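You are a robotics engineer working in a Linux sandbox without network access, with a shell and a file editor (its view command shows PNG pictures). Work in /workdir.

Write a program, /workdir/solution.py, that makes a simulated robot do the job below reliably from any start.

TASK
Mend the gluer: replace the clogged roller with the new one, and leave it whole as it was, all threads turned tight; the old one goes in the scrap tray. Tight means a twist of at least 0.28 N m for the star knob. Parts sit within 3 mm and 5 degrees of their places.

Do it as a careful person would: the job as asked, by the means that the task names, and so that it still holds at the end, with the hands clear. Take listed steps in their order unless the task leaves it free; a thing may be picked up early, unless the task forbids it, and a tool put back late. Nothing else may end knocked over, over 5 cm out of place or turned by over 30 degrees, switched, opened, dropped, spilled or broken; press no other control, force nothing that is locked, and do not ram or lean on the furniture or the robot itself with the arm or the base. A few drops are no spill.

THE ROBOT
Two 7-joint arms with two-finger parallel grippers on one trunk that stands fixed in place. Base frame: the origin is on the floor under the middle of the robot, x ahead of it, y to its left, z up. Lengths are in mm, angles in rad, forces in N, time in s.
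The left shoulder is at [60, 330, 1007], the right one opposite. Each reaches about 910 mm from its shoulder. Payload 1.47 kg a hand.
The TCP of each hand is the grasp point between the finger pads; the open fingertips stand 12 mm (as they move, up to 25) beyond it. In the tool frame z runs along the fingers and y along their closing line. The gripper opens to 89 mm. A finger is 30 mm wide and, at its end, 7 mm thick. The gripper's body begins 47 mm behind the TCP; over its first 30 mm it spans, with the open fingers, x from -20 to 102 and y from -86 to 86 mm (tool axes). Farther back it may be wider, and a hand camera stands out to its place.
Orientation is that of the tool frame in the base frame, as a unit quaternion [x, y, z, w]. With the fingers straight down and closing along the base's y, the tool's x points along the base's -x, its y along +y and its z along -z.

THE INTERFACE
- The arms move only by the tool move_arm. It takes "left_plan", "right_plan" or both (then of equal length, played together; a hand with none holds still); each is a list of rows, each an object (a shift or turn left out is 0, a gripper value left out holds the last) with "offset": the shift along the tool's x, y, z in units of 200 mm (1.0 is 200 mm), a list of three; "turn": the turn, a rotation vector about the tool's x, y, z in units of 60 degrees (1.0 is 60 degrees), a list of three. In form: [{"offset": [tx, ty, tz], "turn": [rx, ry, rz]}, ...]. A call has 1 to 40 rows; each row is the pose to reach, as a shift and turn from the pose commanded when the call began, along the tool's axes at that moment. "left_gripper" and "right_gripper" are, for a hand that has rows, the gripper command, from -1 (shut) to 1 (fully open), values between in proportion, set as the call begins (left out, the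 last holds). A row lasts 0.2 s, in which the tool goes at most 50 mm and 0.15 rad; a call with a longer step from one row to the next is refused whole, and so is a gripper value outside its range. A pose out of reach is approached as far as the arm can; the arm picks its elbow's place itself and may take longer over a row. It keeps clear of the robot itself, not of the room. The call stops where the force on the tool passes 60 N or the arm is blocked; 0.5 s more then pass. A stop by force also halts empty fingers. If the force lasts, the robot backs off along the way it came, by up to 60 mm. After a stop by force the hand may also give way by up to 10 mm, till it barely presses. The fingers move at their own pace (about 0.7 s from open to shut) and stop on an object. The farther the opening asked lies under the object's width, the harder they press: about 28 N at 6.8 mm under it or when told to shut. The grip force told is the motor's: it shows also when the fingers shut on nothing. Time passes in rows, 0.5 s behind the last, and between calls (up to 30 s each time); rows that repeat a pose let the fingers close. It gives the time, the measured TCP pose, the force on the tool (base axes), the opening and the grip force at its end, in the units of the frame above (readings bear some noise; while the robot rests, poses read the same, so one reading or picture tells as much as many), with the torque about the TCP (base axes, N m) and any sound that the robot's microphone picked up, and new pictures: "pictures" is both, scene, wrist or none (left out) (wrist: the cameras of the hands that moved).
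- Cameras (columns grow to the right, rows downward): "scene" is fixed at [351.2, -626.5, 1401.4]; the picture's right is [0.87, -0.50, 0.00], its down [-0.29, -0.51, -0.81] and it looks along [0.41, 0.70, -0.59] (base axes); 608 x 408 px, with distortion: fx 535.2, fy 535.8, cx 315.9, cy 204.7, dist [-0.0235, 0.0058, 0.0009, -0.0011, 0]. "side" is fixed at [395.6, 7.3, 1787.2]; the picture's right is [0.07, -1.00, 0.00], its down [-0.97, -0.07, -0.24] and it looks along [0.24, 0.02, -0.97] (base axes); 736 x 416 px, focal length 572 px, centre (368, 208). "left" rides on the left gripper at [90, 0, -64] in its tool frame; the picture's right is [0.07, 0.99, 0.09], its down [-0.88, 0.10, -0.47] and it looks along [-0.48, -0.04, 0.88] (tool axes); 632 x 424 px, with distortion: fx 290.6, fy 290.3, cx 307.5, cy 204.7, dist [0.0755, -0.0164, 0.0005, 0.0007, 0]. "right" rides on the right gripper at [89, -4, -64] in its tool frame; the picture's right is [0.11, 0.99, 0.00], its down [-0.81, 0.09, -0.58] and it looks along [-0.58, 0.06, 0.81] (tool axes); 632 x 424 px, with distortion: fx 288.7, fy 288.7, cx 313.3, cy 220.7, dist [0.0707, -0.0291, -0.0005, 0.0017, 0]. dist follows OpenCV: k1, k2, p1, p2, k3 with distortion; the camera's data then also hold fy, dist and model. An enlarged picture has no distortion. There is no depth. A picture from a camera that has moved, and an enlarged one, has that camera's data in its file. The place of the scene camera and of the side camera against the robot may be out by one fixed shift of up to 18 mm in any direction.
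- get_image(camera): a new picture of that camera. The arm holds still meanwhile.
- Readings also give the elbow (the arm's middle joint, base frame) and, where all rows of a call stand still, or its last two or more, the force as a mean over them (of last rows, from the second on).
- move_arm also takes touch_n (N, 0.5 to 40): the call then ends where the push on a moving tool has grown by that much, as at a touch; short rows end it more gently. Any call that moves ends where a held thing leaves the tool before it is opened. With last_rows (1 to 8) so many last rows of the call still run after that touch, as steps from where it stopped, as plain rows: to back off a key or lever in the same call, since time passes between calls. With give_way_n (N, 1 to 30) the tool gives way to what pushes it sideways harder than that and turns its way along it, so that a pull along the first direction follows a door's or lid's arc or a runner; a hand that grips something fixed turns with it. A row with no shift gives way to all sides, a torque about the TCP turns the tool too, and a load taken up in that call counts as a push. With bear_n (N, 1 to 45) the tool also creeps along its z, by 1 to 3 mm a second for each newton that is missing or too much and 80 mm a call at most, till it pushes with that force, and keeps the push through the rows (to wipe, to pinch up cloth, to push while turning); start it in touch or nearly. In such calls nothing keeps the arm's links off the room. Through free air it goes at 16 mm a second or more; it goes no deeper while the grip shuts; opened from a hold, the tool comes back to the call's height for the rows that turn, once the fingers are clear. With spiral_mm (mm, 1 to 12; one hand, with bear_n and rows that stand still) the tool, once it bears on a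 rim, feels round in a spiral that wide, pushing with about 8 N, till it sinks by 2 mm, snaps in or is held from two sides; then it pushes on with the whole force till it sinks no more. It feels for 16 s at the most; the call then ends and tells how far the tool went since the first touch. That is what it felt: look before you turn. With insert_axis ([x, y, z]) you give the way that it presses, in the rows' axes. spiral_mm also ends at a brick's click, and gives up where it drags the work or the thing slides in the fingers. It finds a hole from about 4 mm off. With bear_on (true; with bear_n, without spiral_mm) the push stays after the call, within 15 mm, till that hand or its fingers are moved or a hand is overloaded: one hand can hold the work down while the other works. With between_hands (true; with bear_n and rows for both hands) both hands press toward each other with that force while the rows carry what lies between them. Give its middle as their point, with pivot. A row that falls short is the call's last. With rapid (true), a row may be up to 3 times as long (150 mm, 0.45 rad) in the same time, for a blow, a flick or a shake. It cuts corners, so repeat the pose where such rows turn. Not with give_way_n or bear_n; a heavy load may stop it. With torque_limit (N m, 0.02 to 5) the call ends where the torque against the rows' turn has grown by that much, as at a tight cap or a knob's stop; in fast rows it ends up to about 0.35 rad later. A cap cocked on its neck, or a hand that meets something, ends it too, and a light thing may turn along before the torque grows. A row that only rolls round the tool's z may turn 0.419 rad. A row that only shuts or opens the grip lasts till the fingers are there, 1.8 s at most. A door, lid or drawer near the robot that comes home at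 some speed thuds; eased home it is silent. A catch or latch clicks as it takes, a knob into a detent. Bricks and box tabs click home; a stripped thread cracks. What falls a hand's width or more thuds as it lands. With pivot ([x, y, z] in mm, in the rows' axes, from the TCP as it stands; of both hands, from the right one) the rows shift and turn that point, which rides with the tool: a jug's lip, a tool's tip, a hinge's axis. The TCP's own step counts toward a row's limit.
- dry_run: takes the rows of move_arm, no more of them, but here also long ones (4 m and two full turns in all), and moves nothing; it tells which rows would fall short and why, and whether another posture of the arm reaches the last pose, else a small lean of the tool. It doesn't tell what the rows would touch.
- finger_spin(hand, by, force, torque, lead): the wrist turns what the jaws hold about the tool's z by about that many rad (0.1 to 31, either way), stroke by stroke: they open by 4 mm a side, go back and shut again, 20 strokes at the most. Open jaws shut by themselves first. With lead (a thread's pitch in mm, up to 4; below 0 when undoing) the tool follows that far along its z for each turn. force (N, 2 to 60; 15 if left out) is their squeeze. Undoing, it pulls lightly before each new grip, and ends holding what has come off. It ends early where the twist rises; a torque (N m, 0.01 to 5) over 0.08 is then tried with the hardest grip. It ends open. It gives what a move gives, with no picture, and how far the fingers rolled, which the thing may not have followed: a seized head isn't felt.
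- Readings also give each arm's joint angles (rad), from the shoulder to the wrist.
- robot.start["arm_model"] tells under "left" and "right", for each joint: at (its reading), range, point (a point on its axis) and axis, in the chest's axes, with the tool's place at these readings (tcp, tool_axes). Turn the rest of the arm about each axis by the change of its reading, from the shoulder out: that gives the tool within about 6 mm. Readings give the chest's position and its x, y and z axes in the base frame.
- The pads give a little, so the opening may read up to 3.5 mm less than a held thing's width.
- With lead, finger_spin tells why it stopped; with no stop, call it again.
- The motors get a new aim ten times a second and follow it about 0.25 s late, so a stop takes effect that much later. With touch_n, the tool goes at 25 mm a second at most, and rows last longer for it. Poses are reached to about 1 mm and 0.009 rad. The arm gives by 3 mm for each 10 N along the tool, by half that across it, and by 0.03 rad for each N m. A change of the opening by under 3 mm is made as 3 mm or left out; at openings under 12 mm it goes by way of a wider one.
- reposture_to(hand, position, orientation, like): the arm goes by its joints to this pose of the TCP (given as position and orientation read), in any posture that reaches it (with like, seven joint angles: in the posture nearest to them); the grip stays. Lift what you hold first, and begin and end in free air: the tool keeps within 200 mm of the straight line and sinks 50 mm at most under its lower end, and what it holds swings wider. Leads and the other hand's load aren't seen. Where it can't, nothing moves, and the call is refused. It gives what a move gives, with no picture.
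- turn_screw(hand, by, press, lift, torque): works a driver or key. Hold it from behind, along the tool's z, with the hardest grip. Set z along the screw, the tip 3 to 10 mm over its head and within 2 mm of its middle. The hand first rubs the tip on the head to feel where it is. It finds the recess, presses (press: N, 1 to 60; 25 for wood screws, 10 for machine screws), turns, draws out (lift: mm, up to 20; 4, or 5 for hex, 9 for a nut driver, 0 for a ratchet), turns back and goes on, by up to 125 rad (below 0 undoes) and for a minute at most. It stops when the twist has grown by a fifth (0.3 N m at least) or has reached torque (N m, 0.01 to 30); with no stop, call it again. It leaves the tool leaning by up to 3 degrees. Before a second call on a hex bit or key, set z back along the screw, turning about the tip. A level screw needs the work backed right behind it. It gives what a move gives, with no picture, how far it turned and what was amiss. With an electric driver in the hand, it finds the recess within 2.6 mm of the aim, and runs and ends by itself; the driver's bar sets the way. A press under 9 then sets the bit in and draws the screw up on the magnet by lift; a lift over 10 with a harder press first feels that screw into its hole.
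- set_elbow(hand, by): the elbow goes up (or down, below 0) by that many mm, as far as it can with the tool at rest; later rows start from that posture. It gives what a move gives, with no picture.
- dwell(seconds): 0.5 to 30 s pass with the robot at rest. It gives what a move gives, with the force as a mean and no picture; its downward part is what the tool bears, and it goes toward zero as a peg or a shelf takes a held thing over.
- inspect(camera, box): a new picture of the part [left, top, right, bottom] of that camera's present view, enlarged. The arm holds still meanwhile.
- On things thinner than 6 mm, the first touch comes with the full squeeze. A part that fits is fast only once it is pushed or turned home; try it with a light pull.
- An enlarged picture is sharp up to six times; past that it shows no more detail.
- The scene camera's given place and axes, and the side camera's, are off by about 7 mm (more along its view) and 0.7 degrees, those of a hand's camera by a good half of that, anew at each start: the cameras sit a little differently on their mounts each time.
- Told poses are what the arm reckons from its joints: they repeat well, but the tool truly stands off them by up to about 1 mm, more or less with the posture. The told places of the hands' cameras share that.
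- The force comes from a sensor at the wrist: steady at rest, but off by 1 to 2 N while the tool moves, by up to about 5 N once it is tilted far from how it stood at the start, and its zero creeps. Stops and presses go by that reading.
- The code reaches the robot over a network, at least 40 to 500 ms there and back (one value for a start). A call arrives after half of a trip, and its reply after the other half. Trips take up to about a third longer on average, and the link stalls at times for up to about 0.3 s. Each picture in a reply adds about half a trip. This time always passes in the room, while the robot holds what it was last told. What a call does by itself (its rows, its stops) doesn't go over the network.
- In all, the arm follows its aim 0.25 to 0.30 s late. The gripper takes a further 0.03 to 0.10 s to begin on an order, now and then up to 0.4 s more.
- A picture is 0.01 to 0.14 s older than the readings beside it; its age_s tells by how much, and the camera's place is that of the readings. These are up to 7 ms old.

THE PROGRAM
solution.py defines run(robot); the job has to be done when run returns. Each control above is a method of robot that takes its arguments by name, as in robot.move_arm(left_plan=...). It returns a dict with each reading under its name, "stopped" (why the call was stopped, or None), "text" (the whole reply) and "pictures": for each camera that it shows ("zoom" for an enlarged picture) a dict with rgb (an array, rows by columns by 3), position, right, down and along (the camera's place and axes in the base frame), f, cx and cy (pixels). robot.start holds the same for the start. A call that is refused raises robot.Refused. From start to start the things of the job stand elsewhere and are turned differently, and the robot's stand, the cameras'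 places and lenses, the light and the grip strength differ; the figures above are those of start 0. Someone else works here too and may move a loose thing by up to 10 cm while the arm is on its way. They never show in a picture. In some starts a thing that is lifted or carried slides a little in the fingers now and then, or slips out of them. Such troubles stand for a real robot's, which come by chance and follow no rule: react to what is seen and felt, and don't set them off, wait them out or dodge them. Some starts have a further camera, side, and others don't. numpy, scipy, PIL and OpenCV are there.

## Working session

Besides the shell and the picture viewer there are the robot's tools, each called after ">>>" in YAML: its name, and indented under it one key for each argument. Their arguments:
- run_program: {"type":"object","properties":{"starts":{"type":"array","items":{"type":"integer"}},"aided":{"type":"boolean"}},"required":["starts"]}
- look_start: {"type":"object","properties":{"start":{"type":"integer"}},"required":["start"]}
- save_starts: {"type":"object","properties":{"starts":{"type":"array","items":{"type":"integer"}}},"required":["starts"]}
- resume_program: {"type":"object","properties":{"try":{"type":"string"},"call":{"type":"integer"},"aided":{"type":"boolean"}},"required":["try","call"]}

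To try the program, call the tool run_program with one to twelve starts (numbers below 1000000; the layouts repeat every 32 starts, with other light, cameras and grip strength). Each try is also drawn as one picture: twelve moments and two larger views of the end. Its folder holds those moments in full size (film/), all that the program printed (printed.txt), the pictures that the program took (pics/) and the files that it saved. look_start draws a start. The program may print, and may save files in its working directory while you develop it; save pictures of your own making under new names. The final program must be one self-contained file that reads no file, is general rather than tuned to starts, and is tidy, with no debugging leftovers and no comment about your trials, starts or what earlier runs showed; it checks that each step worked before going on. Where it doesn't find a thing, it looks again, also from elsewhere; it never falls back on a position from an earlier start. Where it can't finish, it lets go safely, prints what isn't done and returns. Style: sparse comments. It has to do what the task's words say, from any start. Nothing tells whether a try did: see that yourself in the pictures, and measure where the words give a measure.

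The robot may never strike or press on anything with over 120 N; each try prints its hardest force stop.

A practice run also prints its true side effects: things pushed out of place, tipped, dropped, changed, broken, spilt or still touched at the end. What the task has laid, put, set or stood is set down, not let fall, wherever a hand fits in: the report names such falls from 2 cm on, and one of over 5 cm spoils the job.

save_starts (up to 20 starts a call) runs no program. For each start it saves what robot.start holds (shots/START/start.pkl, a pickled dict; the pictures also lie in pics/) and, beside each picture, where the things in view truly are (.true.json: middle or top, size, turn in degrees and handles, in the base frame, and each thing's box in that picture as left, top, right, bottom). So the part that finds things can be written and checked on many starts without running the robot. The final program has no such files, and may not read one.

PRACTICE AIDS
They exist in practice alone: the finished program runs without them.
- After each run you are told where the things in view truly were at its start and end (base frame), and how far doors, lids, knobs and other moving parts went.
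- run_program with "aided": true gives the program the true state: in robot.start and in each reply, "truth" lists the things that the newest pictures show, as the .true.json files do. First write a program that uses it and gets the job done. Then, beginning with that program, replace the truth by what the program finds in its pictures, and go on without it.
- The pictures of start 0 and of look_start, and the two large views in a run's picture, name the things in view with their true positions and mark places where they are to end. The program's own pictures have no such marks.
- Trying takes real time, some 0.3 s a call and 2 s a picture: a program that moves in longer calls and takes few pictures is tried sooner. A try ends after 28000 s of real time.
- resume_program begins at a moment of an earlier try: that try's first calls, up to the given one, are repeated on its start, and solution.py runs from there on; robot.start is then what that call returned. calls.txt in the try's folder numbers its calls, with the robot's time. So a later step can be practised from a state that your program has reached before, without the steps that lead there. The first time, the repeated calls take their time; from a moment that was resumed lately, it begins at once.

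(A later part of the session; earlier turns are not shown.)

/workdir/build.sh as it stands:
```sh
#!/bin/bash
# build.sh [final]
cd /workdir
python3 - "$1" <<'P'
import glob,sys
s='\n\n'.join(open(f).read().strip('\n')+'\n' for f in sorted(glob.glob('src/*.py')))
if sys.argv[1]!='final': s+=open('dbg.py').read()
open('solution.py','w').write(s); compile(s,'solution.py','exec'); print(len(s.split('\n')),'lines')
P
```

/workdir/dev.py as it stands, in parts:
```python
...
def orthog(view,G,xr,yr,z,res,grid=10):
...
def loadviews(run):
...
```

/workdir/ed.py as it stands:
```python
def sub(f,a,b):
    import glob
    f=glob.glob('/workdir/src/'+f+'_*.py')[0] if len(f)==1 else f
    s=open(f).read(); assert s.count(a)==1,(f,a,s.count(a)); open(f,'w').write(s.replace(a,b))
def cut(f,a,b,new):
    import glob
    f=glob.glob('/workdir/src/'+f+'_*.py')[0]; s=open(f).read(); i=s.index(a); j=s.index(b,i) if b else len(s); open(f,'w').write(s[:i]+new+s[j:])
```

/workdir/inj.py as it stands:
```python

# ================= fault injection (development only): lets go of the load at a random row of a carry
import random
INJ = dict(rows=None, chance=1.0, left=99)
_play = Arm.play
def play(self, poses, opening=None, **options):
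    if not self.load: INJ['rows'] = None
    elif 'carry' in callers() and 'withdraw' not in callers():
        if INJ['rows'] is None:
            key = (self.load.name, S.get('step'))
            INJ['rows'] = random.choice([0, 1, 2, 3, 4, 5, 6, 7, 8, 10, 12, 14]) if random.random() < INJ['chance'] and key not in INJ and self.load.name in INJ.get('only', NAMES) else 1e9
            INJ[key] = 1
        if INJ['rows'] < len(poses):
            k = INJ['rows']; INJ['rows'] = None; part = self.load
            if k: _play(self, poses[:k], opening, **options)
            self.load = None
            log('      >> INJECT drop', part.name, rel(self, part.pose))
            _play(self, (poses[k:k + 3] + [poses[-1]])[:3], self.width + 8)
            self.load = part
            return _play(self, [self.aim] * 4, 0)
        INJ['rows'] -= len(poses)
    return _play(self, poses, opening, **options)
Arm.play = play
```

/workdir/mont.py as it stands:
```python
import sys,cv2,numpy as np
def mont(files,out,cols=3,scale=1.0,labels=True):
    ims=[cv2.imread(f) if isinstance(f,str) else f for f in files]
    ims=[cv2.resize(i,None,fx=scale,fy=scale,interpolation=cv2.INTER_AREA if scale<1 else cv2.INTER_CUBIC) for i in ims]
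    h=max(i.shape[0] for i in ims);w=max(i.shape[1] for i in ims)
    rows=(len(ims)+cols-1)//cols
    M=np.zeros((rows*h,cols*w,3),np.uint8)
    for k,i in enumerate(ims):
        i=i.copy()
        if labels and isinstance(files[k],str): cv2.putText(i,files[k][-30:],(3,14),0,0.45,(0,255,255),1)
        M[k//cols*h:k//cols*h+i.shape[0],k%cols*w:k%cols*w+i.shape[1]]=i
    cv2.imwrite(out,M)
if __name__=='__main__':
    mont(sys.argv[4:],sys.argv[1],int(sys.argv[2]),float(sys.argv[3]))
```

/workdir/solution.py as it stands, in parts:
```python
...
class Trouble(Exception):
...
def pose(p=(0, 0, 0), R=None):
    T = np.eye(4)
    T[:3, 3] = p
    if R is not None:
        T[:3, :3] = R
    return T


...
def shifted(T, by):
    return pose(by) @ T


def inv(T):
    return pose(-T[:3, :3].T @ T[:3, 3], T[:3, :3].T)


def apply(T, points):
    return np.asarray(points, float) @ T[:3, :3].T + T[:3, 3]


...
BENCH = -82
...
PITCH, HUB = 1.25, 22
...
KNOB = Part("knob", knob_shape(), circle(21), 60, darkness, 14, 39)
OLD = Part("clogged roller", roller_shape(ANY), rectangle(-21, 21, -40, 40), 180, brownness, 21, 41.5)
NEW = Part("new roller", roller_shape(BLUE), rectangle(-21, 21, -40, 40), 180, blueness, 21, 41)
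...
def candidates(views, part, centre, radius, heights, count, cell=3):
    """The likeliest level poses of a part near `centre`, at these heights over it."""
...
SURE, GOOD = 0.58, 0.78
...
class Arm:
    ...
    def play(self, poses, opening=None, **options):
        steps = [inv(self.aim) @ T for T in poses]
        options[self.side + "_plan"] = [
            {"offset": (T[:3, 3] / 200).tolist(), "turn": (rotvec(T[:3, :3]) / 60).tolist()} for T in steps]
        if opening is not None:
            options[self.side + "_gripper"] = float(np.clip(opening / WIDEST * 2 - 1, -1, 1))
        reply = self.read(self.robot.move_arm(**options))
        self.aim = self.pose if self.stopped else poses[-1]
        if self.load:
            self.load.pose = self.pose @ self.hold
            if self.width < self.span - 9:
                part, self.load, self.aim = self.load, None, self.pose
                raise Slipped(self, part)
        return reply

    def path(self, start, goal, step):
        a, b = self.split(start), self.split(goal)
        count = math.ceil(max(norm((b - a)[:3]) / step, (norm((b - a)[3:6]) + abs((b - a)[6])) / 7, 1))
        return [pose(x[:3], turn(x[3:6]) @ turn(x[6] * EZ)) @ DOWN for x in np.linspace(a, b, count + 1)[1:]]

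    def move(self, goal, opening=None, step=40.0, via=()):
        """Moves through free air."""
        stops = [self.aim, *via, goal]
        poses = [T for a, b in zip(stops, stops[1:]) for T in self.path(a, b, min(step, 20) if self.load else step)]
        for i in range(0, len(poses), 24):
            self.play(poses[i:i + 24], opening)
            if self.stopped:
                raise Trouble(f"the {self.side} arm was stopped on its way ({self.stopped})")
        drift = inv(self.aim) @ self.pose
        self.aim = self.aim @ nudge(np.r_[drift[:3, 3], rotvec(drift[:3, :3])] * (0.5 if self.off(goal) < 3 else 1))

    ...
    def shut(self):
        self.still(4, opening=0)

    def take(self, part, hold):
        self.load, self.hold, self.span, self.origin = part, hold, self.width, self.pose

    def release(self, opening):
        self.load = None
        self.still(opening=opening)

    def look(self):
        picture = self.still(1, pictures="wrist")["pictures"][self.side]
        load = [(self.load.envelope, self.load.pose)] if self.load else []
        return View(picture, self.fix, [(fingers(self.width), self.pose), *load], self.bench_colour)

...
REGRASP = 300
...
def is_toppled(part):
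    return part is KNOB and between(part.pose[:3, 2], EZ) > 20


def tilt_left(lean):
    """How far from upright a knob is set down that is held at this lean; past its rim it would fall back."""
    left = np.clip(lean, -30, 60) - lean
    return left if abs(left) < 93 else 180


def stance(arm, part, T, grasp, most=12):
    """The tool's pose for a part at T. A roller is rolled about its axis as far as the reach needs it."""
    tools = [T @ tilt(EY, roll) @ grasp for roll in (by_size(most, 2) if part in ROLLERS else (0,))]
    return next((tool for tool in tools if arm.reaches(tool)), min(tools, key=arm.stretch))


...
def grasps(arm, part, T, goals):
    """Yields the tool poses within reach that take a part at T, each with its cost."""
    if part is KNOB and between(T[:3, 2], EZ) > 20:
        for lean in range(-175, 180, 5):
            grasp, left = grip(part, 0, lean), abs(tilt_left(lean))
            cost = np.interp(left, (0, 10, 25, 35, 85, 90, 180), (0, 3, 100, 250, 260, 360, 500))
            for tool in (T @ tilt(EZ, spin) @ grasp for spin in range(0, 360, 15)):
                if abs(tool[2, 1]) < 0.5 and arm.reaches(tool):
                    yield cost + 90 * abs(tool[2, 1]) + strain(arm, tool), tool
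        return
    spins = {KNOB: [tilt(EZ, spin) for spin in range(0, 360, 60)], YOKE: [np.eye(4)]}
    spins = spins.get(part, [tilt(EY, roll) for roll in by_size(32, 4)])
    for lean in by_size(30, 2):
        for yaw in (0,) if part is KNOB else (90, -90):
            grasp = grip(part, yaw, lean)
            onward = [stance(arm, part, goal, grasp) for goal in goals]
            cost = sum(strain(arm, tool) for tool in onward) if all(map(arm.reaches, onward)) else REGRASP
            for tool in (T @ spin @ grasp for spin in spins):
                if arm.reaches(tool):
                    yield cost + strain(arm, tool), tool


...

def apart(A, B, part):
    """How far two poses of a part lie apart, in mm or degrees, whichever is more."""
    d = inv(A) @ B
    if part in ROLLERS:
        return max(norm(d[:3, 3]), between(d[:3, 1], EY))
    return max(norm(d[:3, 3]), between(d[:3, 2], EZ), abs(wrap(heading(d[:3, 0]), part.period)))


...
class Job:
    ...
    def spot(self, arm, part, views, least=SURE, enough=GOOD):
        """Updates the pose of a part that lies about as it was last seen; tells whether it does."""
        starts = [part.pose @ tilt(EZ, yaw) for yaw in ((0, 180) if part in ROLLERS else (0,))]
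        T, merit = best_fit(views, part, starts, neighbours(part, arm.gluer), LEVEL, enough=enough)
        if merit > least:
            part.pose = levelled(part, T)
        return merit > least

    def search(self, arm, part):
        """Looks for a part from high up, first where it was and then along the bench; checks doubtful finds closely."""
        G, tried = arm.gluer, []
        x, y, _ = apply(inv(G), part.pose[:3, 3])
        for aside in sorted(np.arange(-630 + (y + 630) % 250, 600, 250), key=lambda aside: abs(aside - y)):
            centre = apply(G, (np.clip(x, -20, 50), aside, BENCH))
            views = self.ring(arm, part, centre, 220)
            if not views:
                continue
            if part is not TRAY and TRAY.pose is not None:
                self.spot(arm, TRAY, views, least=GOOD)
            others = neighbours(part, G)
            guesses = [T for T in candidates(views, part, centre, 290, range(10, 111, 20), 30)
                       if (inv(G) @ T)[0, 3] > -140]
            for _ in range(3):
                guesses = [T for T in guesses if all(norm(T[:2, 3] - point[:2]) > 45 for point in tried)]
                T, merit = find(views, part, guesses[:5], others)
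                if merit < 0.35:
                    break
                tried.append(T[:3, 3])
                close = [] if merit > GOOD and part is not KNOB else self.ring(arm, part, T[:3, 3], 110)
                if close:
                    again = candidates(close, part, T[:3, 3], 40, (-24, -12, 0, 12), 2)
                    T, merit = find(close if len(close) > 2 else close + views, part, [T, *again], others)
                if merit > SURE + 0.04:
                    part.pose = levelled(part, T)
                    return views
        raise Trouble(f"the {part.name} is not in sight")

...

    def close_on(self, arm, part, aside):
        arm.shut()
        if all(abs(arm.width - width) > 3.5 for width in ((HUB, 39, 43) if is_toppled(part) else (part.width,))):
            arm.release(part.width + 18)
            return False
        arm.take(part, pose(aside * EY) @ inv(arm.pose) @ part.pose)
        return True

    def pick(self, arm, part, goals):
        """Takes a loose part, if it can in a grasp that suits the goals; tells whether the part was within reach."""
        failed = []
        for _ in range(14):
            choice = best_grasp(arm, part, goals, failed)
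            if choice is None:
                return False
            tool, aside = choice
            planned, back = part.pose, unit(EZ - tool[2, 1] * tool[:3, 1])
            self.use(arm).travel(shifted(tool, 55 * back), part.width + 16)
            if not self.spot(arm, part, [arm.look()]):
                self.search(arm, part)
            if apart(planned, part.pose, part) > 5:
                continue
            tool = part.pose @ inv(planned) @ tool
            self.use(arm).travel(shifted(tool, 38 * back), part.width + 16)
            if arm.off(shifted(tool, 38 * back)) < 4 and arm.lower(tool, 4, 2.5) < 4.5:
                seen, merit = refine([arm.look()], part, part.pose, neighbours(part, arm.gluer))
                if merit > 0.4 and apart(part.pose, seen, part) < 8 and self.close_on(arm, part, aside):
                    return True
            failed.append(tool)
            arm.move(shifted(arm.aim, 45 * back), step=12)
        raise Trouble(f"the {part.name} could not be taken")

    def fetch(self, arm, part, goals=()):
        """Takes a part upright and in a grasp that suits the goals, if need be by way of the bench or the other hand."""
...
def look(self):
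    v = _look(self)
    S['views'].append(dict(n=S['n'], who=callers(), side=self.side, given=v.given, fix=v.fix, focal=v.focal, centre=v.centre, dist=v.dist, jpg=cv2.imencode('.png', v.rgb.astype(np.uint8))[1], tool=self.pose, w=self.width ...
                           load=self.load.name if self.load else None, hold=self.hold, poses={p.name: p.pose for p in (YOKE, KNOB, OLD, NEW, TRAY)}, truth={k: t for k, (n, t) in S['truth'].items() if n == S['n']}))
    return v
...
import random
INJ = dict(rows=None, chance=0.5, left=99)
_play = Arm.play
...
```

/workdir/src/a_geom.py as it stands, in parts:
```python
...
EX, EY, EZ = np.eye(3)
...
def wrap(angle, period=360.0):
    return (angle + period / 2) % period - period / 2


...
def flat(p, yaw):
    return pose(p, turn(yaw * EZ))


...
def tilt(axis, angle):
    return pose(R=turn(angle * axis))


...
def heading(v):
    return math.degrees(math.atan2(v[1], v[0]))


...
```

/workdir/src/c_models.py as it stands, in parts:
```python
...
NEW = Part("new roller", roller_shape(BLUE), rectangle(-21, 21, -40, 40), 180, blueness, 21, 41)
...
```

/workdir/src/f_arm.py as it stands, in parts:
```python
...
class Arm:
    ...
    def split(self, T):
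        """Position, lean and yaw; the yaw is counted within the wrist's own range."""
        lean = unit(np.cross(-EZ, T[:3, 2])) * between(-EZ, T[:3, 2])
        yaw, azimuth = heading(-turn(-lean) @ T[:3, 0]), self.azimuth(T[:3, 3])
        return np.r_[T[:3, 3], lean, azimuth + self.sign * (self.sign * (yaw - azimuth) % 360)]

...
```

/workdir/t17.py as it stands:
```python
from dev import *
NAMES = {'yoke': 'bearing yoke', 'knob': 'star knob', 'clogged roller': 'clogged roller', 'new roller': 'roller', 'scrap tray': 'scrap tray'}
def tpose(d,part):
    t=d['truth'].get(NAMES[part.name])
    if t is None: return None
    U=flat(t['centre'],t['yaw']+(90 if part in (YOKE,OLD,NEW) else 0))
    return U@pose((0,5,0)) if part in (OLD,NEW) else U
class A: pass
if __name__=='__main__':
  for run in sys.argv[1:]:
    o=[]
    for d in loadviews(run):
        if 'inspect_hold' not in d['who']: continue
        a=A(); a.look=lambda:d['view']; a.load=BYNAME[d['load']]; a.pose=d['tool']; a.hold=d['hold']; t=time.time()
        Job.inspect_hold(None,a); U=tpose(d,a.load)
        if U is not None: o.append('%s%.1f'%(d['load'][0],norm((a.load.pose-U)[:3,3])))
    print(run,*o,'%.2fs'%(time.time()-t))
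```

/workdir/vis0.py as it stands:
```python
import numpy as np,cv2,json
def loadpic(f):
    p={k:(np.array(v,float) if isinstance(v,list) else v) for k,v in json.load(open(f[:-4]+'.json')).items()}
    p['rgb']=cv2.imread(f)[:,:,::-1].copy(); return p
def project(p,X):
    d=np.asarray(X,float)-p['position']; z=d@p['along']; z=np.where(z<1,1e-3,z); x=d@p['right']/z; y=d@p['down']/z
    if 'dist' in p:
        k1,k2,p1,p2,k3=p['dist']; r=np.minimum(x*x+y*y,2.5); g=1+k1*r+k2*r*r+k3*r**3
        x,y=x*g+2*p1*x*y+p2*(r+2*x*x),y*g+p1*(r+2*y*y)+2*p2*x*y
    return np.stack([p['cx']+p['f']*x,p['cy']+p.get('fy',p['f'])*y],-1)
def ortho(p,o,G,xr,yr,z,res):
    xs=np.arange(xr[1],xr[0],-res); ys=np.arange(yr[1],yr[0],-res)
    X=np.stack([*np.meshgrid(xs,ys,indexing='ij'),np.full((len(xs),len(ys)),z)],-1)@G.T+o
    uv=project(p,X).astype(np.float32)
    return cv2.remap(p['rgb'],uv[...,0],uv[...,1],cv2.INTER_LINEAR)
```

```bash
cd /workdir && ./L 026_start3 '^381 ' '^384 ' | cut -c1-150; python3 - <<'E'
from ed import sub, cut
cut('g', "def tilt_left(lean):", "def stance(", '''def tilt_left(lean):
    """How far from upright a knob is set down that is held at this lean: on its hub, its rim or its top."""
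    left = np.clip(lean, -30, 60) - lean
    return left if abs(left) < 33 else math.copysign(max(abs(left), 85), left) if abs(left) < 95 else 180


''')
sub('g', "(0, 10, 25, 35, 85, 90, 180), (0, 3, 100, 250, 260, 360, 500)", "(0, 10, 30, 85, 180), (0, 3, 130, REGRASP, 2 * REGRASP)")
sub('f', "if self.width < self.span - 9:", "if self.width < self.span - 9 or self.lost_hold():")
sub('f', """            if self.stopped:
                raise Trouble(f"the {self.side} arm was stopped""", """            if self.lost_hold():
                return self.move(goal, opening, step)
            if self.stopped:
                raise Trouble(f"the {self.side} arm was stopped""")
sub('f', "    def path(self", '''    def lost_hold(self):
        return "left the tool" in (self.stopped or "")

    def path(self''')
sub('g', """            guesses = [T for T in candidates(views, part, centre, 290, range(10, 111, 20), 30)
                       if (inv(G) @ T)[0, 3] > -140]
""", """            guesses = [T for T in candidates(views, part, centre, 290, range(10, 111, 20), 30) if may_lie(G, T)]
""")
sub('g', "if merit > SURE + 0.04:", "if merit > SURE + 0.04 and may_lie(G, T):")
sub('g', "def apart(", '''def may_lie(gluer, T):
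    """Whether anything could bear a part there; this rules out the floor and the pictures on the leaflet."""
    x, _, z = apply(inv(gluer), T[:3, 3])
    return x > -145 and BENCH - 5 < z < (45 if x < 150 else BENCH + 50)


def apart(''')
cut('g', "    def close_on(self", "        arm.take(part, pose(aside", '''    def close_on(self, arm, part, aside, slack):
        arm.shut()
        if all(abs(arm.width - width) > slack for width in ((HUB, 40, 43) if is_toppled(part) else (part.width,))):
            arm.release(part.width + 18)
            return False
''')
sub('g', "self.close_on(arm, part, aside):\n", "self.close_on(arm, part, aside, slack):\n")
sub('g', """            if not self.spot(arm, part, [arm.look()]):
                self.search(arm, part)
            if apart""", """            if not self.spot(arm, part, [arm.look()]) or len(failed) % 4 == 2 and attempt == last + 1:
                self.search(arm, part)
            if apart""".replace(" or len(failed) % 4 == 2 and attempt == last + 1",""))
sub('g', """            arm.move(shifted(arm.aim, 45 * back), step=12)
""", """            arm.move(shifted(arm.aim, 45 * back), step=12)
            if len(failed) % 3 == 2:
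                self.search(arm, part)
""")
sub('g', """                if merit > 0.4 and apart""", """                slack = min(1.8 + 0.3 * len(failed), 3.5)
                if merit > 0.4 and apart""")
sub('c', "brownness, 21, 41.5)", "brownness, 21, 41.2)")
sub('inj.py', """            return _play(self, [self.aim] * 4, 0)""", """            _play(self, [self.aim] * 4, 0)
            return _play(self, poses[k + 3:] or [poses[-1]])""")
sub('inj.py', "chance=1.0", "chance=0.5")
E
./build.sh && cat inj.py >> solution.py
```

```text
381 900.6 l look<ring<search [126. 442.5 48.1] r50 l2 s619 w 88.7 f [0.1 0. -0.1] tq -0.03 0.03 0.00
 >> search knob at [749.9 449.4 755.2] yaw 63.6 tilt 90.2 ERR [-0.1 0.4 0.2] 0.6 (tilt 90 age 0) G [130.3 442.2 -63.] [0.86, 0.85, 0.85] cpu 7.4
 >> grasp knob (array([2.3, 10.9, 7.9]), 'rel 85 lean 16 aside -5 clash 8 strain 81') cpu 0.0
382 907.3 l travel<pick<fetch [130.7 427.9 35.1] r145 l16 s614 w 88.7 f [0.3 0.1 -0.1] tq 0.00 0.05 0.01
383 908.6 l travel<pick<fetch [131.1 427.9 1.3] r145 l16 s611 w 54.7 f [0.1 -0.3 -0.1] tq 0.05 0.03 0.01
384 909.4 l look<pick<fetch [131. 427.8 1.1] r145 l16 s610 w 54.7 f [0.2 -0.2 -0.2] tq 0.03 0.04 0.01
1652 lines
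```

>>> run_program:
  starts: [13,14,15,16,17,18,19,20,21,22,23,24]
  aided: true

```text
start 13: the program ran to its end; ended at 653 s after 257 calls; force stops 0; side effects: none; picture: runs/027_start13/film.png
truly, at the start (base frame, mm): roller middle [739.0, -153.0, 765.0], turned -47.0 degrees; bearing yoke middle [696.0, 123.0, 818.0], turned -89.0 degrees; star knob middle [738.0, 124.0, 842.0], turned -54.0 degrees; clogged roller middle [675.0, 117.0, 802.0], turned -89.0 degrees; cem scrap top [743.0, 348.0, 740.0], turned -89.0 degrees
truly, at the end (base frame, mm): roller middle [675.0, 117.0, 802.0], turned -89.0 degrees; bearing yoke middle [755.0, 585.0, 744.0], turned -88.0 degrees; star knob middle [614.0, 436.0, 750.0], turned -120.0 degrees; clogged roller middle [743.0, 356.0, 761.0], turned -90.0 degrees; cem scrap top [744.0, 359.0, 740.0], turned -90.0 degrees; scrap tray middle [744.0, 359.0, 754.0], turned -90.0 degrees
The yoke slipped out of the fingers.
The clogged roller slipped out of the fingers.
Stopped: the yoke is out of reach. Not done: put the yoke back, turn the knob tight, check the gluer.

start 14: the program ran to its end; ended at 1290 s after 554 calls; force stops 0; side effects: none; picture: runs/027_start14/film.png
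truly, at the start (base frame, mm): roller middle [775.0, -208.0, 773.0], turned -72.0 degrees; bearing yoke middle [643.0, 16.0, 823.0], turned -89.0 degrees; star knob middle [685.0, 17.0, 845.0], turned 21.0 degrees; clogged roller middle [622.0, 11.0, 807.0], turned -89.0 degrees; cem scrap top [635.0, 258.0, 745.0], turned -100.0 degrees; scrap tray middle [635.0, 258.0, 759.0], turned -100.0 degrees
truly, at the end (base frame, mm): roller middle [622.0, 9.0, 807.0], turned -89.0 degrees; bearing yoke middle [644.0, 16.0, 823.0], turned -89.0 degrees; star knob middle [685.0, 17.0, 845.0], turned -105.0 degrees; clogged roller middle [634.0, 253.0, 766.0], turned -99.0 degrees; cem scrap top [636.0, 258.0, 745.0], turned -100.0 degrees; scrap tray middle [636.0, 258.0, 759.0], turned -100.0 degrees
The yoke slipped out of the fingers.
The clogged roller slipped out of the fingers.
The new roller slipped out of the fingers.
The yoke slipped out of the fingers.
The knob slipped out of the fingers.
The knob slipped out of the fingers.
The knob is tight at 0.50 N m.
The gluer is mended.

start 15: the program ran to its end; ended at 1165 s after 422 calls; force stops 0; side effects: none; picture: runs/027_start15/film.png
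truly, at the start (base frame, mm): roller middle [760.0, -367.0, 775.0], turned -43.0 degrees; bearing yoke middle [659.0, -29.0, 829.0], turned -88.0 degrees; star knob middle [701.0, -28.0, 852.0], turned 40.0 degrees; clogged roller middle [639.0, -35.0, 813.0], turned -88.0 degrees; cem scrap top [636.0, 239.0, 751.0], turned -104.0 degrees
truly, at the end (base frame, mm): roller middle [639.0, -35.0, 812.0], turned -88.0 degrees; bearing yoke middle [659.0, -29.0, 829.0], turned -88.0 degrees; star knob middle [701.0, -28.0, 851.0], turned 8.0 degrees; clogged roller middle [632.0, 241.0, 772.0], turned -103.0 degrees; cem scrap top [636.0, 244.0, 751.0], turned -104.0 degrees; roller cradle middle [754.0, -360.0, 765.0], turned -103.0 degrees; scrap tray middle [636.0, 244.0, 764.0], turned -104.0 degrees
The clogged roller slipped out of the fingers.
The new roller slipped out of the fingers.
The yoke slipped out of the fingers.
The knob slipped out of the fingers.
The knob is tight at 0.53 N m.
The gluer is mended.

start 16: the program ran to its end; ended at 1120 s after 390 calls; force stops 0; side effects: none; picture: runs/027_start16/film.png
truly, at the start (base frame, mm): roller middle [586.0, -372.0, 773.0], turned 3.0 degrees; bearing yoke middle [623.0, -54.0, 826.0], turned -93.0 degrees; star knob middle [665.0, -56.0, 849.0], turned -135.0 degrees; clogged roller middle [602.0, -57.0, 810.0], turned -93.0 degrees; cem scrap top [613.0, 193.0, 748.0], turned -104.0 degrees; scrap tray middle [613.0, 193.0, 762.0], turned -104.0 degrees
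truly, at the end (base frame, mm): roller middle [601.0, -58.0, 810.0], turned -93.0 degrees; bearing yoke middle [623.0, -53.0, 826.0], turned -93.0 degrees; star knob middle [665.0, -56.0, 848.0], turned -57.0 degrees; clogged roller middle [609.0, 187.0, 769.0], turned -104.0 degrees; cem scrap top [610.0, 193.0, 748.0], turned -105.0 degrees; roller cradle middle [578.0, -378.0, 762.0], turned -111.0 degrees; scrap tray middle [610.0, 193.0, 762.0], turned -105.0 degrees
The clogged roller slipped out of the fingers.
The new roller slipped out of the fingers.
The knob is tight at 0.48 N m.
The gluer is mended.

start 17: the program ran to its end; ended at 1187 s after 476 calls; force stops 0; side effects: none; picture: runs/027_start17/film.png
truly, at the start (base frame, mm): roller middle [753.0, -404.0, 768.0], turned -174.0 degrees; bearing yoke middle [683.0, -52.0, 822.0], turned -92.0 degrees; star knob middle [725.0, -53.0, 844.0], turned -92.0 degrees; clogged roller middle [661.0, -56.0, 806.0], turned -92.0 degrees; cem scrap top [758.0, 222.0, 744.0], turned -68.0 degrees; scrap tray middle [758.0, 222.0, 757.0], turned -68.0 degrees
truly, at the end (base frame, mm): roller middle [661.0, -55.0, 806.0], turned -93.0 degrees; bearing yoke middle [683.0, -52.0, 822.0], turned -92.0 degrees; star knob middle [725.0, -53.0, 844.0], turned 179.0 degrees; clogged roller middle [759.0, 219.0, 764.0], turned -68.0 degrees; cem scrap top [758.0, 222.0, 744.0], turned -68.0 degrees; roller cradle middle [762.0, -407.0, 758.0], turned -46.0 degrees; scrap tray middle [758.0, 222.0, 757.0], turned -68.0 degrees
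The yoke slipped out of the fingers.
The clogged roller slipped out of the fingers.
The yoke slipped out of the fingers.
The knob slipped out of the fingers.
The knob is tight at 0.48 N m.
The gluer is mended.

start 18: the program ran to its end; ended at 399 s after 146 calls; force stops 0; side effects: none; picture: runs/027_start18/film.png
truly, at the start (base frame, mm): roller middle [776.0, -325.0, 762.0], turned -126.0 degrees; bearing yoke middle [660.0, -10.0, 815.0], turned -94.0 degrees; star knob middle [702.0, -14.0, 838.0], turned -121.0 degrees; clogged roller middle [639.0, -14.0, 799.0], turned -94.0 degrees; cem scrap top [762.0, 236.0, 737.0], turned -132.0 degrees; roller cradle middle [770.0, -334.0, 751.0], turned -81.0 degrees
truly, at the end (base frame, mm): roller middle [776.0, -325.0, 762.0], turned -126.0 degrees; bearing yoke middle [660.0, -11.0, 815.0], turned -94.0 degrees; star knob middle [666.0, -32.0, 819.0], turned -101.0 degrees; clogged roller middle [638.0, -14.0, 799.0], turned -94.0 degrees; cem scrap top [762.0, 236.0, 737.0], turned -132.0 degrees; roller cradle middle [770.0, -334.0, 751.0], turned -81.0 degrees; scrap tray middle [762.0, 236.0, 751.0], turned -132.0 degrees
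The knob slipped out of the fingers.
Stopped: the knob is out of reach. Not done: take the knob off, take the yoke off, scrap the clogged roller, fit the new roller, put the yoke back, turn the knob tight, check the gluer.

start 19: the program ran to its end; ended at 1100 s after 424 calls; force stops 0; side effects: none; picture: runs/027_start19/film.png
truly, at the start (base frame, mm): roller middle [763.0, -91.0, 772.0], turned -65.0 degrees; bearing yoke middle [652.0, 146.0, 825.0], turned -84.0 degrees; star knob middle [694.0, 151.0, 848.0], turned 21.0 degrees; clogged roller middle [632.0, 139.0, 809.0], turned -84.0 degrees; cem scrap top [683.0, 371.0, 747.0], turned -65.0 degrees
truly, at the end (base frame, mm): roller middle [632.0, 139.0, 809.0], turned -84.0 degrees; bearing yoke middle [653.0, 147.0, 825.0], turned -84.0 degrees; star knob middle [694.0, 151.0, 847.0], turned 84.0 degrees; clogged roller middle [687.0, 370.0, 768.0], turned -65.0 degrees; cem scrap top [683.0, 371.0, 747.0], turned -65.0 degrees; scrap tray middle [683.0, 371.0, 761.0], turned -65.0 degrees
The yoke slipped out of the fingers.
The clogged roller slipped out of the fingers.
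The knob is tight at 0.44 N m.
The gluer is mended.

start 20: the program ran to its end; ended at 1244 s after 483 calls; force stops 0; side effects: none; picture: runs/027_start20/film.png
truly, at the start (base frame, mm): roller middle [657.0, -139.0, 775.0], turned 26.0 degrees; bearing yoke middle [604.0, 198.0, 829.0], turned -83.0 degrees; star knob middle [645.0, 203.0, 851.0], turned -83.0 degrees; clogged roller middle [583.0, 190.0, 813.0], turned -83.0 degrees; cem scrap top [543.0, 428.0, 751.0], turned -72.0 degrees; scrap tray middle [543.0, 428.0, 765.0], turned -72.0 degrees
truly, at the end (base frame, mm): roller middle [583.0, 190.0, 813.0], turned -84.0 degrees; bearing yoke middle [604.0, 197.0, 829.0], turned -83.0 degrees; star knob middle [645.0, 203.0, 851.0], turned 33.0 degrees; clogged roller middle [517.0, 467.0, 771.0], turned -61.0 degrees; cem scrap top [515.0, 470.0, 751.0], turned -61.0 degrees; scrap tray middle [515.0, 470.0, 765.0], turned -61.0 degrees; leaflet middle [864.0, 276.0, 880.0], turned -94.0 degrees
The knob slipped out of the fingers.
The yoke slipped out of the fingers.
The clogged roller slipped out of the fingers.
The knob is tight at 0.43 N m.
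The gluer is mended.

start 21: the program ran to its end; ended at 1233 s after 436 calls; force stops 0; side effects: cem knob on the floor; picture: runs/027_start21/film.png
truly, at the start (base frame, mm): roller middle [731.0, -123.0, 776.0], turned 30.0 degrees; bearing yoke middle [625.0, 103.0, 830.0], turned -85.0 degrees; star knob middle [666.0, 107.0, 854.0], turned 73.0 degrees; clogged roller middle [604.0, 96.0, 814.0], turned -85.0 degrees; cem scrap top [625.0, 334.0, 752.0], turned -91.0 degrees
truly, at the end (base frame, mm): 
The clogged roller slipped out of the fingers.
The knob slipped out of the fingers.
The knob slipped out of the fingers.
Stopped: the knob is not in sight. Not done: turn the knob tight, check the gluer.

start 22: the program ran to its end; ended at 882 s after 372 calls; force stops 0; side effects: none; picture: runs/027_start22/film.png
truly, at the start (base frame, mm): roller middle [588.0, -465.0, 758.0], turned 23.0 degrees; bearing yoke middle [642.0, -83.0, 812.0], turned -95.0 degrees; star knob middle [684.0, -86.0, 834.0], turned -95.0 degrees; clogged roller middle [621.0, -86.0, 796.0], turned -95.0 degrees; cem scrap top [663.0, 174.0, 734.0], turned -76.0 degrees; roller cradle middle [593.0, -446.0, 748.0], turned -83.0 degrees
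truly, at the end (base frame, mm): roller middle [588.0, -465.0, 758.0], turned 23.0 degrees; bearing yoke middle [732.0, -359.0, 738.0], turned 90.0 degrees; star knob middle [725.0, -479.0, 744.0], turned -90.0 degrees; clogged roller middle [665.0, 169.0, 754.0], turned -75.0 degrees; cem scrap top [663.0, 174.0, 734.0], turned -76.0 degrees; roller cradle middle [593.0, -445.0, 748.0], turned -83.0 degrees; scrap tray middle [663.0, 174.0, 748.0], turned -76.0 degrees
The yoke slipped out of the fingers.
Stopped: the new roller could not be taken. Not done: fit the new roller, put the yoke back, turn the knob tight, check the gluer.

start 23: the program ran to its end; ended at 1044 s after 446 calls; force stops 0; side effects: none; picture: runs/027_start23/film.png
truly, at the start (base frame, mm): roller middle [581.0, -261.0, 768.0], turned -84.0 degrees; bearing yoke middle [623.0, 41.0, 819.0], turned -87.0 degrees; star knob middle [665.0, 43.0, 841.0], turned -87.0 degrees; clogged roller middle [602.0, 35.0, 803.0], turned -87.0 degrees; cem scrap top [620.0, 268.0, 741.0], turned -63.0 degrees; scrap tray middle [620.0, 268.0, 754.0], turned -63.0 degrees
truly, at the end (base frame, mm): roller middle [602.0, 35.0, 802.0], turned -87.0 degrees; bearing yoke middle [623.0, 42.0, 819.0], turned -87.0 degrees; star knob middle [665.0, 43.0, 841.0], turned -48.0 degrees; clogged roller middle [622.0, 263.0, 762.0], turned -63.0 degrees; cem scrap top [620.0, 268.0, 741.0], turned -63.0 degrees; scrap tray middle [620.0, 268.0, 754.0], turned -63.0 degrees; roller cradle middle [583.0, -261.0, 755.0], turned -84.0 degrees
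The knob slipped out of the fingers.
The knob is tight at 0.61 N m.
The gluer is mended.

start 24: the program ran to its end; ended at 1209 s after 490 calls; force stops 0; side effects: none; picture: runs/027_start24/film.png
truly, at the start (base frame, mm): roller middle [629.0, -214.0, 762.0], turned -11.0 degrees; bearing yoke middle [631.0, 165.0, 816.0], turned -87.0 degrees; star knob middle [673.0, 167.0, 839.0], turned 85.0 degrees; clogged roller middle [610.0, 159.0, 800.0], turned -87.0 degrees; cem scrap top [659.0, 431.0, 738.0], turned -58.0 degrees; roller cradle middle [651.0, -197.0, 752.0], turned -81.0 degrees
truly, at the end (base frame, mm): roller middle [611.0, 158.0, 800.0], turned -87.0 degrees; bearing yoke middle [632.0, 165.0, 816.0], turned -87.0 degrees; star knob middle [673.0, 167.0, 838.0], turned -98.0 degrees; clogged roller middle [655.0, 434.0, 759.0], turned 138.0 degrees; cem scrap top [659.0, 431.0, 738.0], turned -58.0 degrees; scrap tray middle [659.0, 431.0, 752.0], turned -58.0 degrees; roller cradle middle [651.0, -197.0, 752.0], turned -81.0 degrees
The knob slipped out of the fingers.
The knob is tight at 0.53 N m.
The gluer is mended.
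```

```bash
cd /workdir && ./E 027_start13 '===== yoke_off' '===== scrap'; ./E 027_start13 '===== yoke_on' | head -8; echo; ./E 027_start18 '===== knob_off' | head; echo; ./E 027_start21 '===== knob_on' | grep -v 'spot tray'| head -24; echo; ./E 027_start22 '===== fit_new' | head -24
```

```text
 ===== yoke_off after call 134
  grasp yoke [42, 1.7, 19]), 'rel 4 lean 4 aside 0 clash 0 strain 4')
138  spot yoke True yaw 2.3 tilt 0.4 ERR [-0.2 -0. -0.6] 1.3 (tilt 0) [0.99]
142  place yoke [-6.8, 435, -74]), (30.0))
143  INJECT drop yoke [0.4 69 38]
154  search yoke yaw 22 tilt 37 ERR [0.3 0.8 -0.7] -8.6 (tilt 37) G [9.8 59 -27] [0.9, 0.96]
154  grasp yoke [42, 1.7, 19]), 'rel 4 lean 41 aside 0 clash 4 strain 42')
158  spot yoke True yaw 22 tilt 37 ERR [0.2 -0.6 -0.3] -8.8 (tilt 37) [0.99]
162  place yoke [-6.8, 435, -74]), (30.0))
165  insp yoke hold [0.5 41 20] yaw 0.5 tilt 0.3 ERR [0.6 -0.3 -0.7] 0.5 (tilt 0) [1.0]
170 ===== scrap_old_roller after call 170
 ===== yoke_on after call 240
  grasp yoke [42, 2.6, 20]), 'rel 6 lean 6 aside 0 clash 0 strain 6')
245  spot yoke False yaw -0.1 tilt 0.2 ERR [-84 -26 -0.7] -2.1 (tilt 0) [0.01]
254  search yoke yaw 3.3 tilt 0.8 ERR [-2.1 0.9 0.] 1.3 (tilt 0) G [77 459 -73] [0.83, 0.92]
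254  grasp yoke None
254  pick yoke False [0.01]
254  grasp yoke None
254  pick yoke False []

 ===== knob_off after call 49
  place yoke [-18, -359, -74]), (30.0))
131  insp knob hold [0.9 -0.1 16] yaw 85 tilt 0.4 ERR [-0.3 1.6 0.8] -0.1 (tilt 0) [0.78]
131  place knob [-52, -240, -68]), (25.0))
132  INJECT drop knob [41 2.4 44]
143  search knob yaw 42 tilt 33 ERR [243 132 -72] 23 (tilt 135) G [239 133 -69] [0.63]
143  grasp knob None
143  pick knob False []
143  grasp knob None
143  pick knob False []

 ===== knob_on after call 227
  grasp knob [-0., 0., 17]), 'rel 0 lean 0 aside 0 clash 0 strain -2')
231  spot knob True yaw -29 tilt 0.3 ERR [0.1 -0.4 -0.4] 0.4 (tilt 0) [0.94]
236  INJECT drop knob [-32 404 -19]
256  search knob yaw 5.6 tilt 179 ERR [0.2 -0.8 0.2] 0.6 (tilt 180) G [24 464 -68] [0.83]
256  grasp knob [-5.3, -3.1, -31]), 'rel 145 lean 35 aside 0 clash 0 strain 51')
258  spot knob True yaw 5.9 tilt 179 ERR [0.4 -1.5 0.1] 0.9 (tilt 180) [0.94]
262  place knob [-34, 466, -61]), (40.0))
265  insp knob hold [13 -0.2 29] yaw -7.3 tilt 85 ERR [0.3 -0.7 0.3] 7.7 (tilt 85) [1.0]
287  search knob yaw 165 tilt 89 ERR [0.4 -0.4 -0.3] 1.0 (tilt 90) G [-31 469 -62] [0.92]
287  grasp knob [-0., 14, 12]), 'rel 70 lean 20 aside 0 clash 0 strain 31')
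290  spot knob True yaw 164 tilt 89 ERR [0.1 -0.3 -0.2] 0.9 (tilt 90) [0.9]
294  place knob [-51, -313, -66]), (35.0))
297 706 l carry<park<fetch [-61 -306 -1.] r195 l60 s524 w 3.6 f [-0.9 -0.3 -0.3] tq 0.00 -0.09 0.07 stopped in row 5 (left): the held thing left
298 708 l knob_on [-60 -306 85] r195 l60 s513 w 0.0 f [-0.5 -0.3 -0.1] tq 0.02 -0.05 0.05 heard: thud, thud, thud
436 calls 436 pictures 131 sim 1233 real 1366

 ===== fit_new_roller after call 222
  grasp new [0., 0., 12]), 'rel 0 lean 0 aside 0 clash 0 strain 0')
226  spot new True yaw 112 tilt 0.2 ERR [0.2 0.5 -0.2] -0.5 (tilt 15) [0.83]
228 555 r lower<pick<fetch [-23 -388 -24] r323 l0 s466 w 56 f [-0.4 0.4 1.4] tq 0.03 -0.02 0.02 TOUCH
229  grasp new [0., 0., 12]), 'rel 0 lean 0 aside 0 clash 0 strain 3')
234  spot new True yaw 112 tilt 0.3 ERR [-0. 0.7 -0.4] -0.7 (tilt 15) [0.8]
236 570 r lower<pick<fetch [-23 -388 -23] r143 l0 s467 w 56 f [-0.6 0.1 1.1] tq 0.04 -0.04 0.00 TOUCH
246  search new yaw 112 tilt 0.2 ERR [-0.1 0.5 0.1] -0.6 (tilt 15) G [-23 -387 -53] [0.81]
246  grasp new [5.9, 0., 12]), 'rel 4 lean 4 aside 5 clash 0 strain 4')
248  spot new True yaw 112 tilt 0.1 ERR [0.1 0.3 -0.2] -0.5 (tilt 15) [0.8]
250 603 r lower<pick<fetch [-26 -381 -26] r324 l4 s452 w 56 f [-0.2 0.3 0.9] tq 0.03 0.01 -0.01 TOUCH
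251  grasp new [-5.9, -0., 12]), 'rel 4 lean 4 aside -5 clash 0 strain 4')
253  spot new True yaw 112 tilt 0.4 ERR [0.1 0.6 -0.2] -0.5 (tilt 15) [0.81]
255 612 r lower<pick<fetch [-19 -394 -21] r322 l4 s484 w 56 f [-0.5 0.5 1.4] tq 0.03 -0.03 0.01 TOUCH
256  grasp new [-5.9, 0., 12]), 'rel 4 lean 4 aside 5 clash 0 strain 7')
261  spot new True yaw 112 tilt 0.4 ERR [-0.1 0.8 -0.7] -0.7 (tilt 15) [0.78]
263 627 r lower<pick<fetch [-20 -394 -21] r143 l4 s482 w 56 f [-0.5 -0.1 0.7] tq 0.05 -0.03 0.00 TOUCH
273  search new yaw 112 tilt 0.3 ERR [-0. 0.4 0.7] -0.7 (tilt 15) G [-23 -388 -53] [0.82]
273  grasp new [0.9, 22, 12]), 'rel 4 lean 4 aside 0 clash 0 strain 4')
275  spot new True yaw 112 tilt 0.3 ERR [0.2 0.3 -0.] -0.5 (tilt 15) [0.82]
277 661 r lower<pick<fetch [-43 -396 -26] r322 l4 s437 w 56 f [-0.5 0.4 0.9] tq 0.02 -0.02 0.01 TOUCH
278  grasp new [-0.9, -22, 12]), 'rel 4 lean 4 aside 0 clash 0 strain 4')
282  spot new True yaw 112 tilt 0.3 ERR [0. 0.7 -0.1] -0.6 (tilt 15) [0.8]
284 672 r lower<pick<fetch [-2.8 -379 -21] r324 l4 s497 w 56 f [-0.2 -0.1 0.2] tq 0.04 -0.02 0.00 TOUCH
```

```bash
cd /workdir && python3 - <<'E'
from dev import *
ims=[]
for run,ns in (('027_start22',(226,242,244)),('027_start18',(137,139,141))):
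    V={d['n']:d for d in loadviews(run)}
    for n in ns:
        n=min(V,key=lambda k:abs(k-n)); im=V[n]['bgr'].copy(); cv2.putText(im,'%s %d'%(run,n),(3,14),0,.45,(0,255,255)); ims.append(im)
mont(ims,'v/a.png',3,.8)
E
./L 027_start22 '^227 ' '^229 ' | cut -c1-150;  ./L 027_start21 '^294 ' '^298 ' | cut -c1-150
```

```text
227 552.1 r travel<pick<fetch [-23.5 -387.7 -3.9] r323 l0 s467 w 56.8 f [-0.2 0.4 0.] tq -0.04 -0.02 0.01
228 555.0 r lower<pick<fetch [-23.3 -388.4 -24.4] r323 l0 s466 w 56.8 f [-0.4 0.4 1.4] tq 0.03 -0.02 0.02 TOUCH
229 556.6 r pick<fetch<put_back [-22.7 -387.8 20.8] r323 l0 s473 w 56.8 f [0. -0.2 0.] tq 0.05 -0.01 0.00
294 693.4 l shut<close_on<pick [-27.3 480.6 -48.] r228 l20 s531 w 43.9 f [-0.1 -0.1 -0.] tq 0.00 0.00 0.00
 >> pick knob True [0.9, 0.97] cpu 0.2
 >> place knob (array([-51.7, -313.6, -66.7]), np.float32(35.0)) cpu 0.3
295 699.3 l carry<park<fetch [-43.2 122.5 32.9] r220 l32 s355 w 43.9 f [-0.2 -0.4 -0.2] tq 0.03 -0.02 0.01
296 704.8 l carry<park<fetch [-59.1 -235.4 6.5] r201 l55 s472 w 43.9 f [-0.7 -0.4 -0.1] tq 0.04 -0.06 0.06
297 706.6 l carry<park<fetch [-61.3 -306.9 -1.] r195 l60 s524 w 3.6 f [-0.9 -0.3 -0.3] tq 0.00 -0.09 0.07 stopped in row 5 (left): the held thing left
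298 708.0 l knob_on [-60.9 -306. 85.4] r195 l60 s513 w 0.0 f [-0.5 -0.3 -0.1] tq 0.02 -0.05 0.05 heard: thud, thud, thud
```

View /workdir/v/a.png

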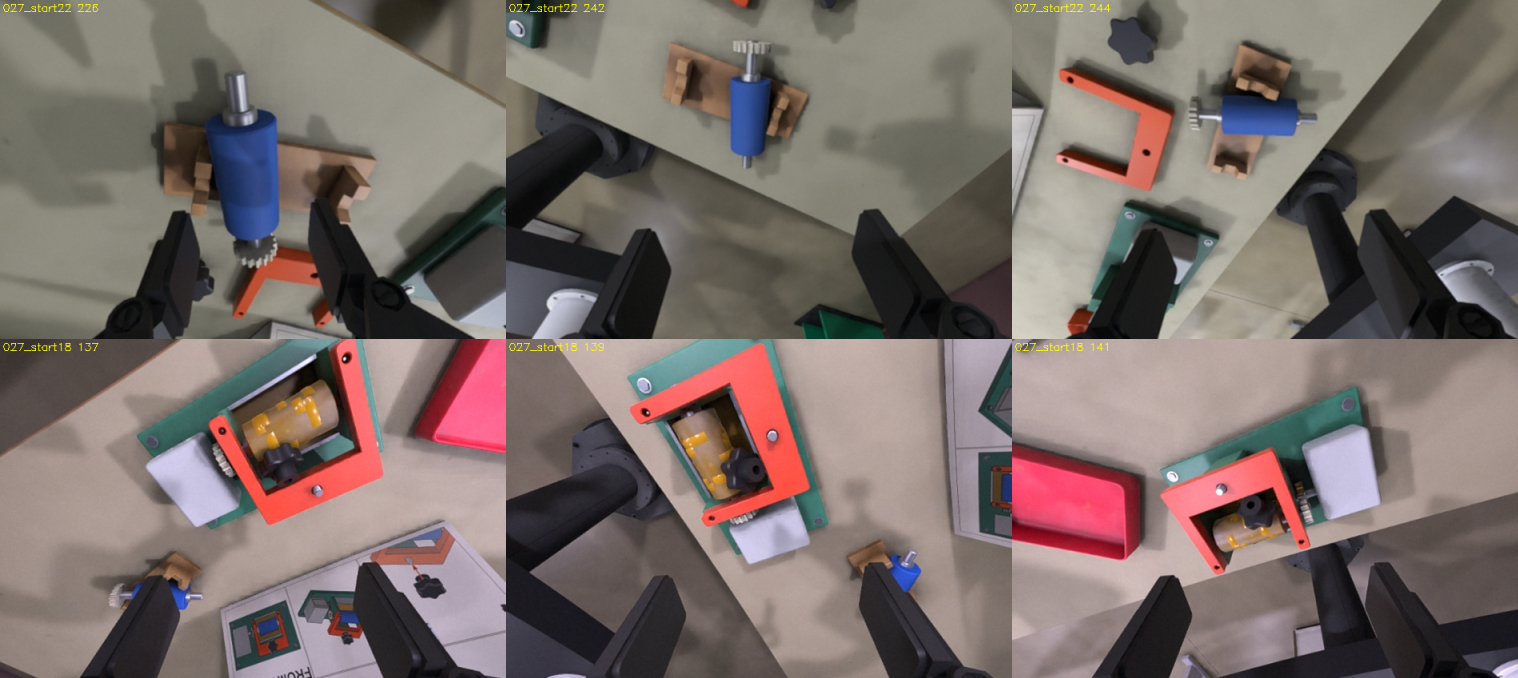

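```bash
cd /workdir && python3 - <<'E'
from t17 import *
rows=[]
seen={}
for run in sorted(glob.glob('runs/02[3-7]_*')):
    s=int(run.split('start')[1])%32
    if s in seen: continue
    try: D=pickle.load(open(run+'/views.pkl','rb'))
    except: continue
    for d in D[:32]:
        t=d['truth']
        if 'roller cradle' in t and 'roller' in t:
            C=flat(t['roller cradle']['centre'],t['roller cradle']['yaw']); R=inv(C)@tpose(d,NEW)
            seen[s]=run; rows.append((s,R[:3,3].round(),round(wrap(heading(R[:3,1]),180)))); break
for r in sorted(rows): print(*r,end=' | ')
V=loadviews('027_start22'); ims=[]
for n in (226,242,244):
    d=min(V,key=lambda d:abs(d['n']-n)); t=d['truth']['roller cradle']; C=flat(t['centre'],t['yaw'])
    ims.append(orthog(d['view'],C@tilt(EZ,90),(-50,50),(-100,100),18,.4))
V=loadviews('027_start23')
for d in [d for d in V if 'roller cradle' in d['truth'] and d['side']=='right' and ('ring' in d['who'] or 'pick' in d['who'])][1:4]:
    t=d['truth']['roller cradle']; C=flat(t['centre'],t['yaw']); ims.append(orthog(d['view'],C@tilt(EZ,90),(-50,50),(-100,100),18,.4))
print(t); mont(ims,'v/a.png',3,1)
E
```

```text
0 [-3.  3. 10.] 57 | 1 [-5. -1. 14.] 1 | 2 [-1. -5. 10.] 79 | 3 [-5. -1. 14.] 0 | 4 [-5. -1. 14.] 1 | 5 [  2. -18.  10.] -76 | 6 [ -1. -18.  11.] -66 | 7 [-6.  3. 10.] 35 | 8 [  8. -28.  10.] 88 | 9 [-5. 23. 10.] -65 | 10 [-17. -11.  10.] 50 | 11 [-13.  -3.  10.] 88 | 12 [-8. 14. 10.] 57 | 13 [ 3.  8. 11.] 47 | 14 [-5. -1. 14.] 0 | 15 [-3.  1. 10.] 57 | 16 [-6.  1. 11.] -66 | 17 [-5. -0. 10.] 52 | 18 [-11.  11.  11.] -45 | 19 [ 3.  3. 11.] 46 | 20 [ 24. -28.  10.] -89 | 21 [ -5. -17.  10.] -51 | 22 [ 20. -12.  10.] -74 | 23 [-5. -2. 13.] 0 | 24 [ 12. -29.  10.] 70 | 26 [-22.   2.  10.] 67 | 27 [-11. -18.  10.] 80 | 28 [-5. -1.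 14.] 0 | 29 [-17.  -3.  10.] 78 | 30 [-5. -1. 14.] 0 | 31 [-5. -1. 14.] 0 | {'name': 'roller cradle', 'centre': [583.0, -261.0, 755.0], 'size': [160.0, 60.0, 36.0], 'yaw': -84.0, 'tilt': 0, 'foot_top_z': [737.0, 773.0]}
```

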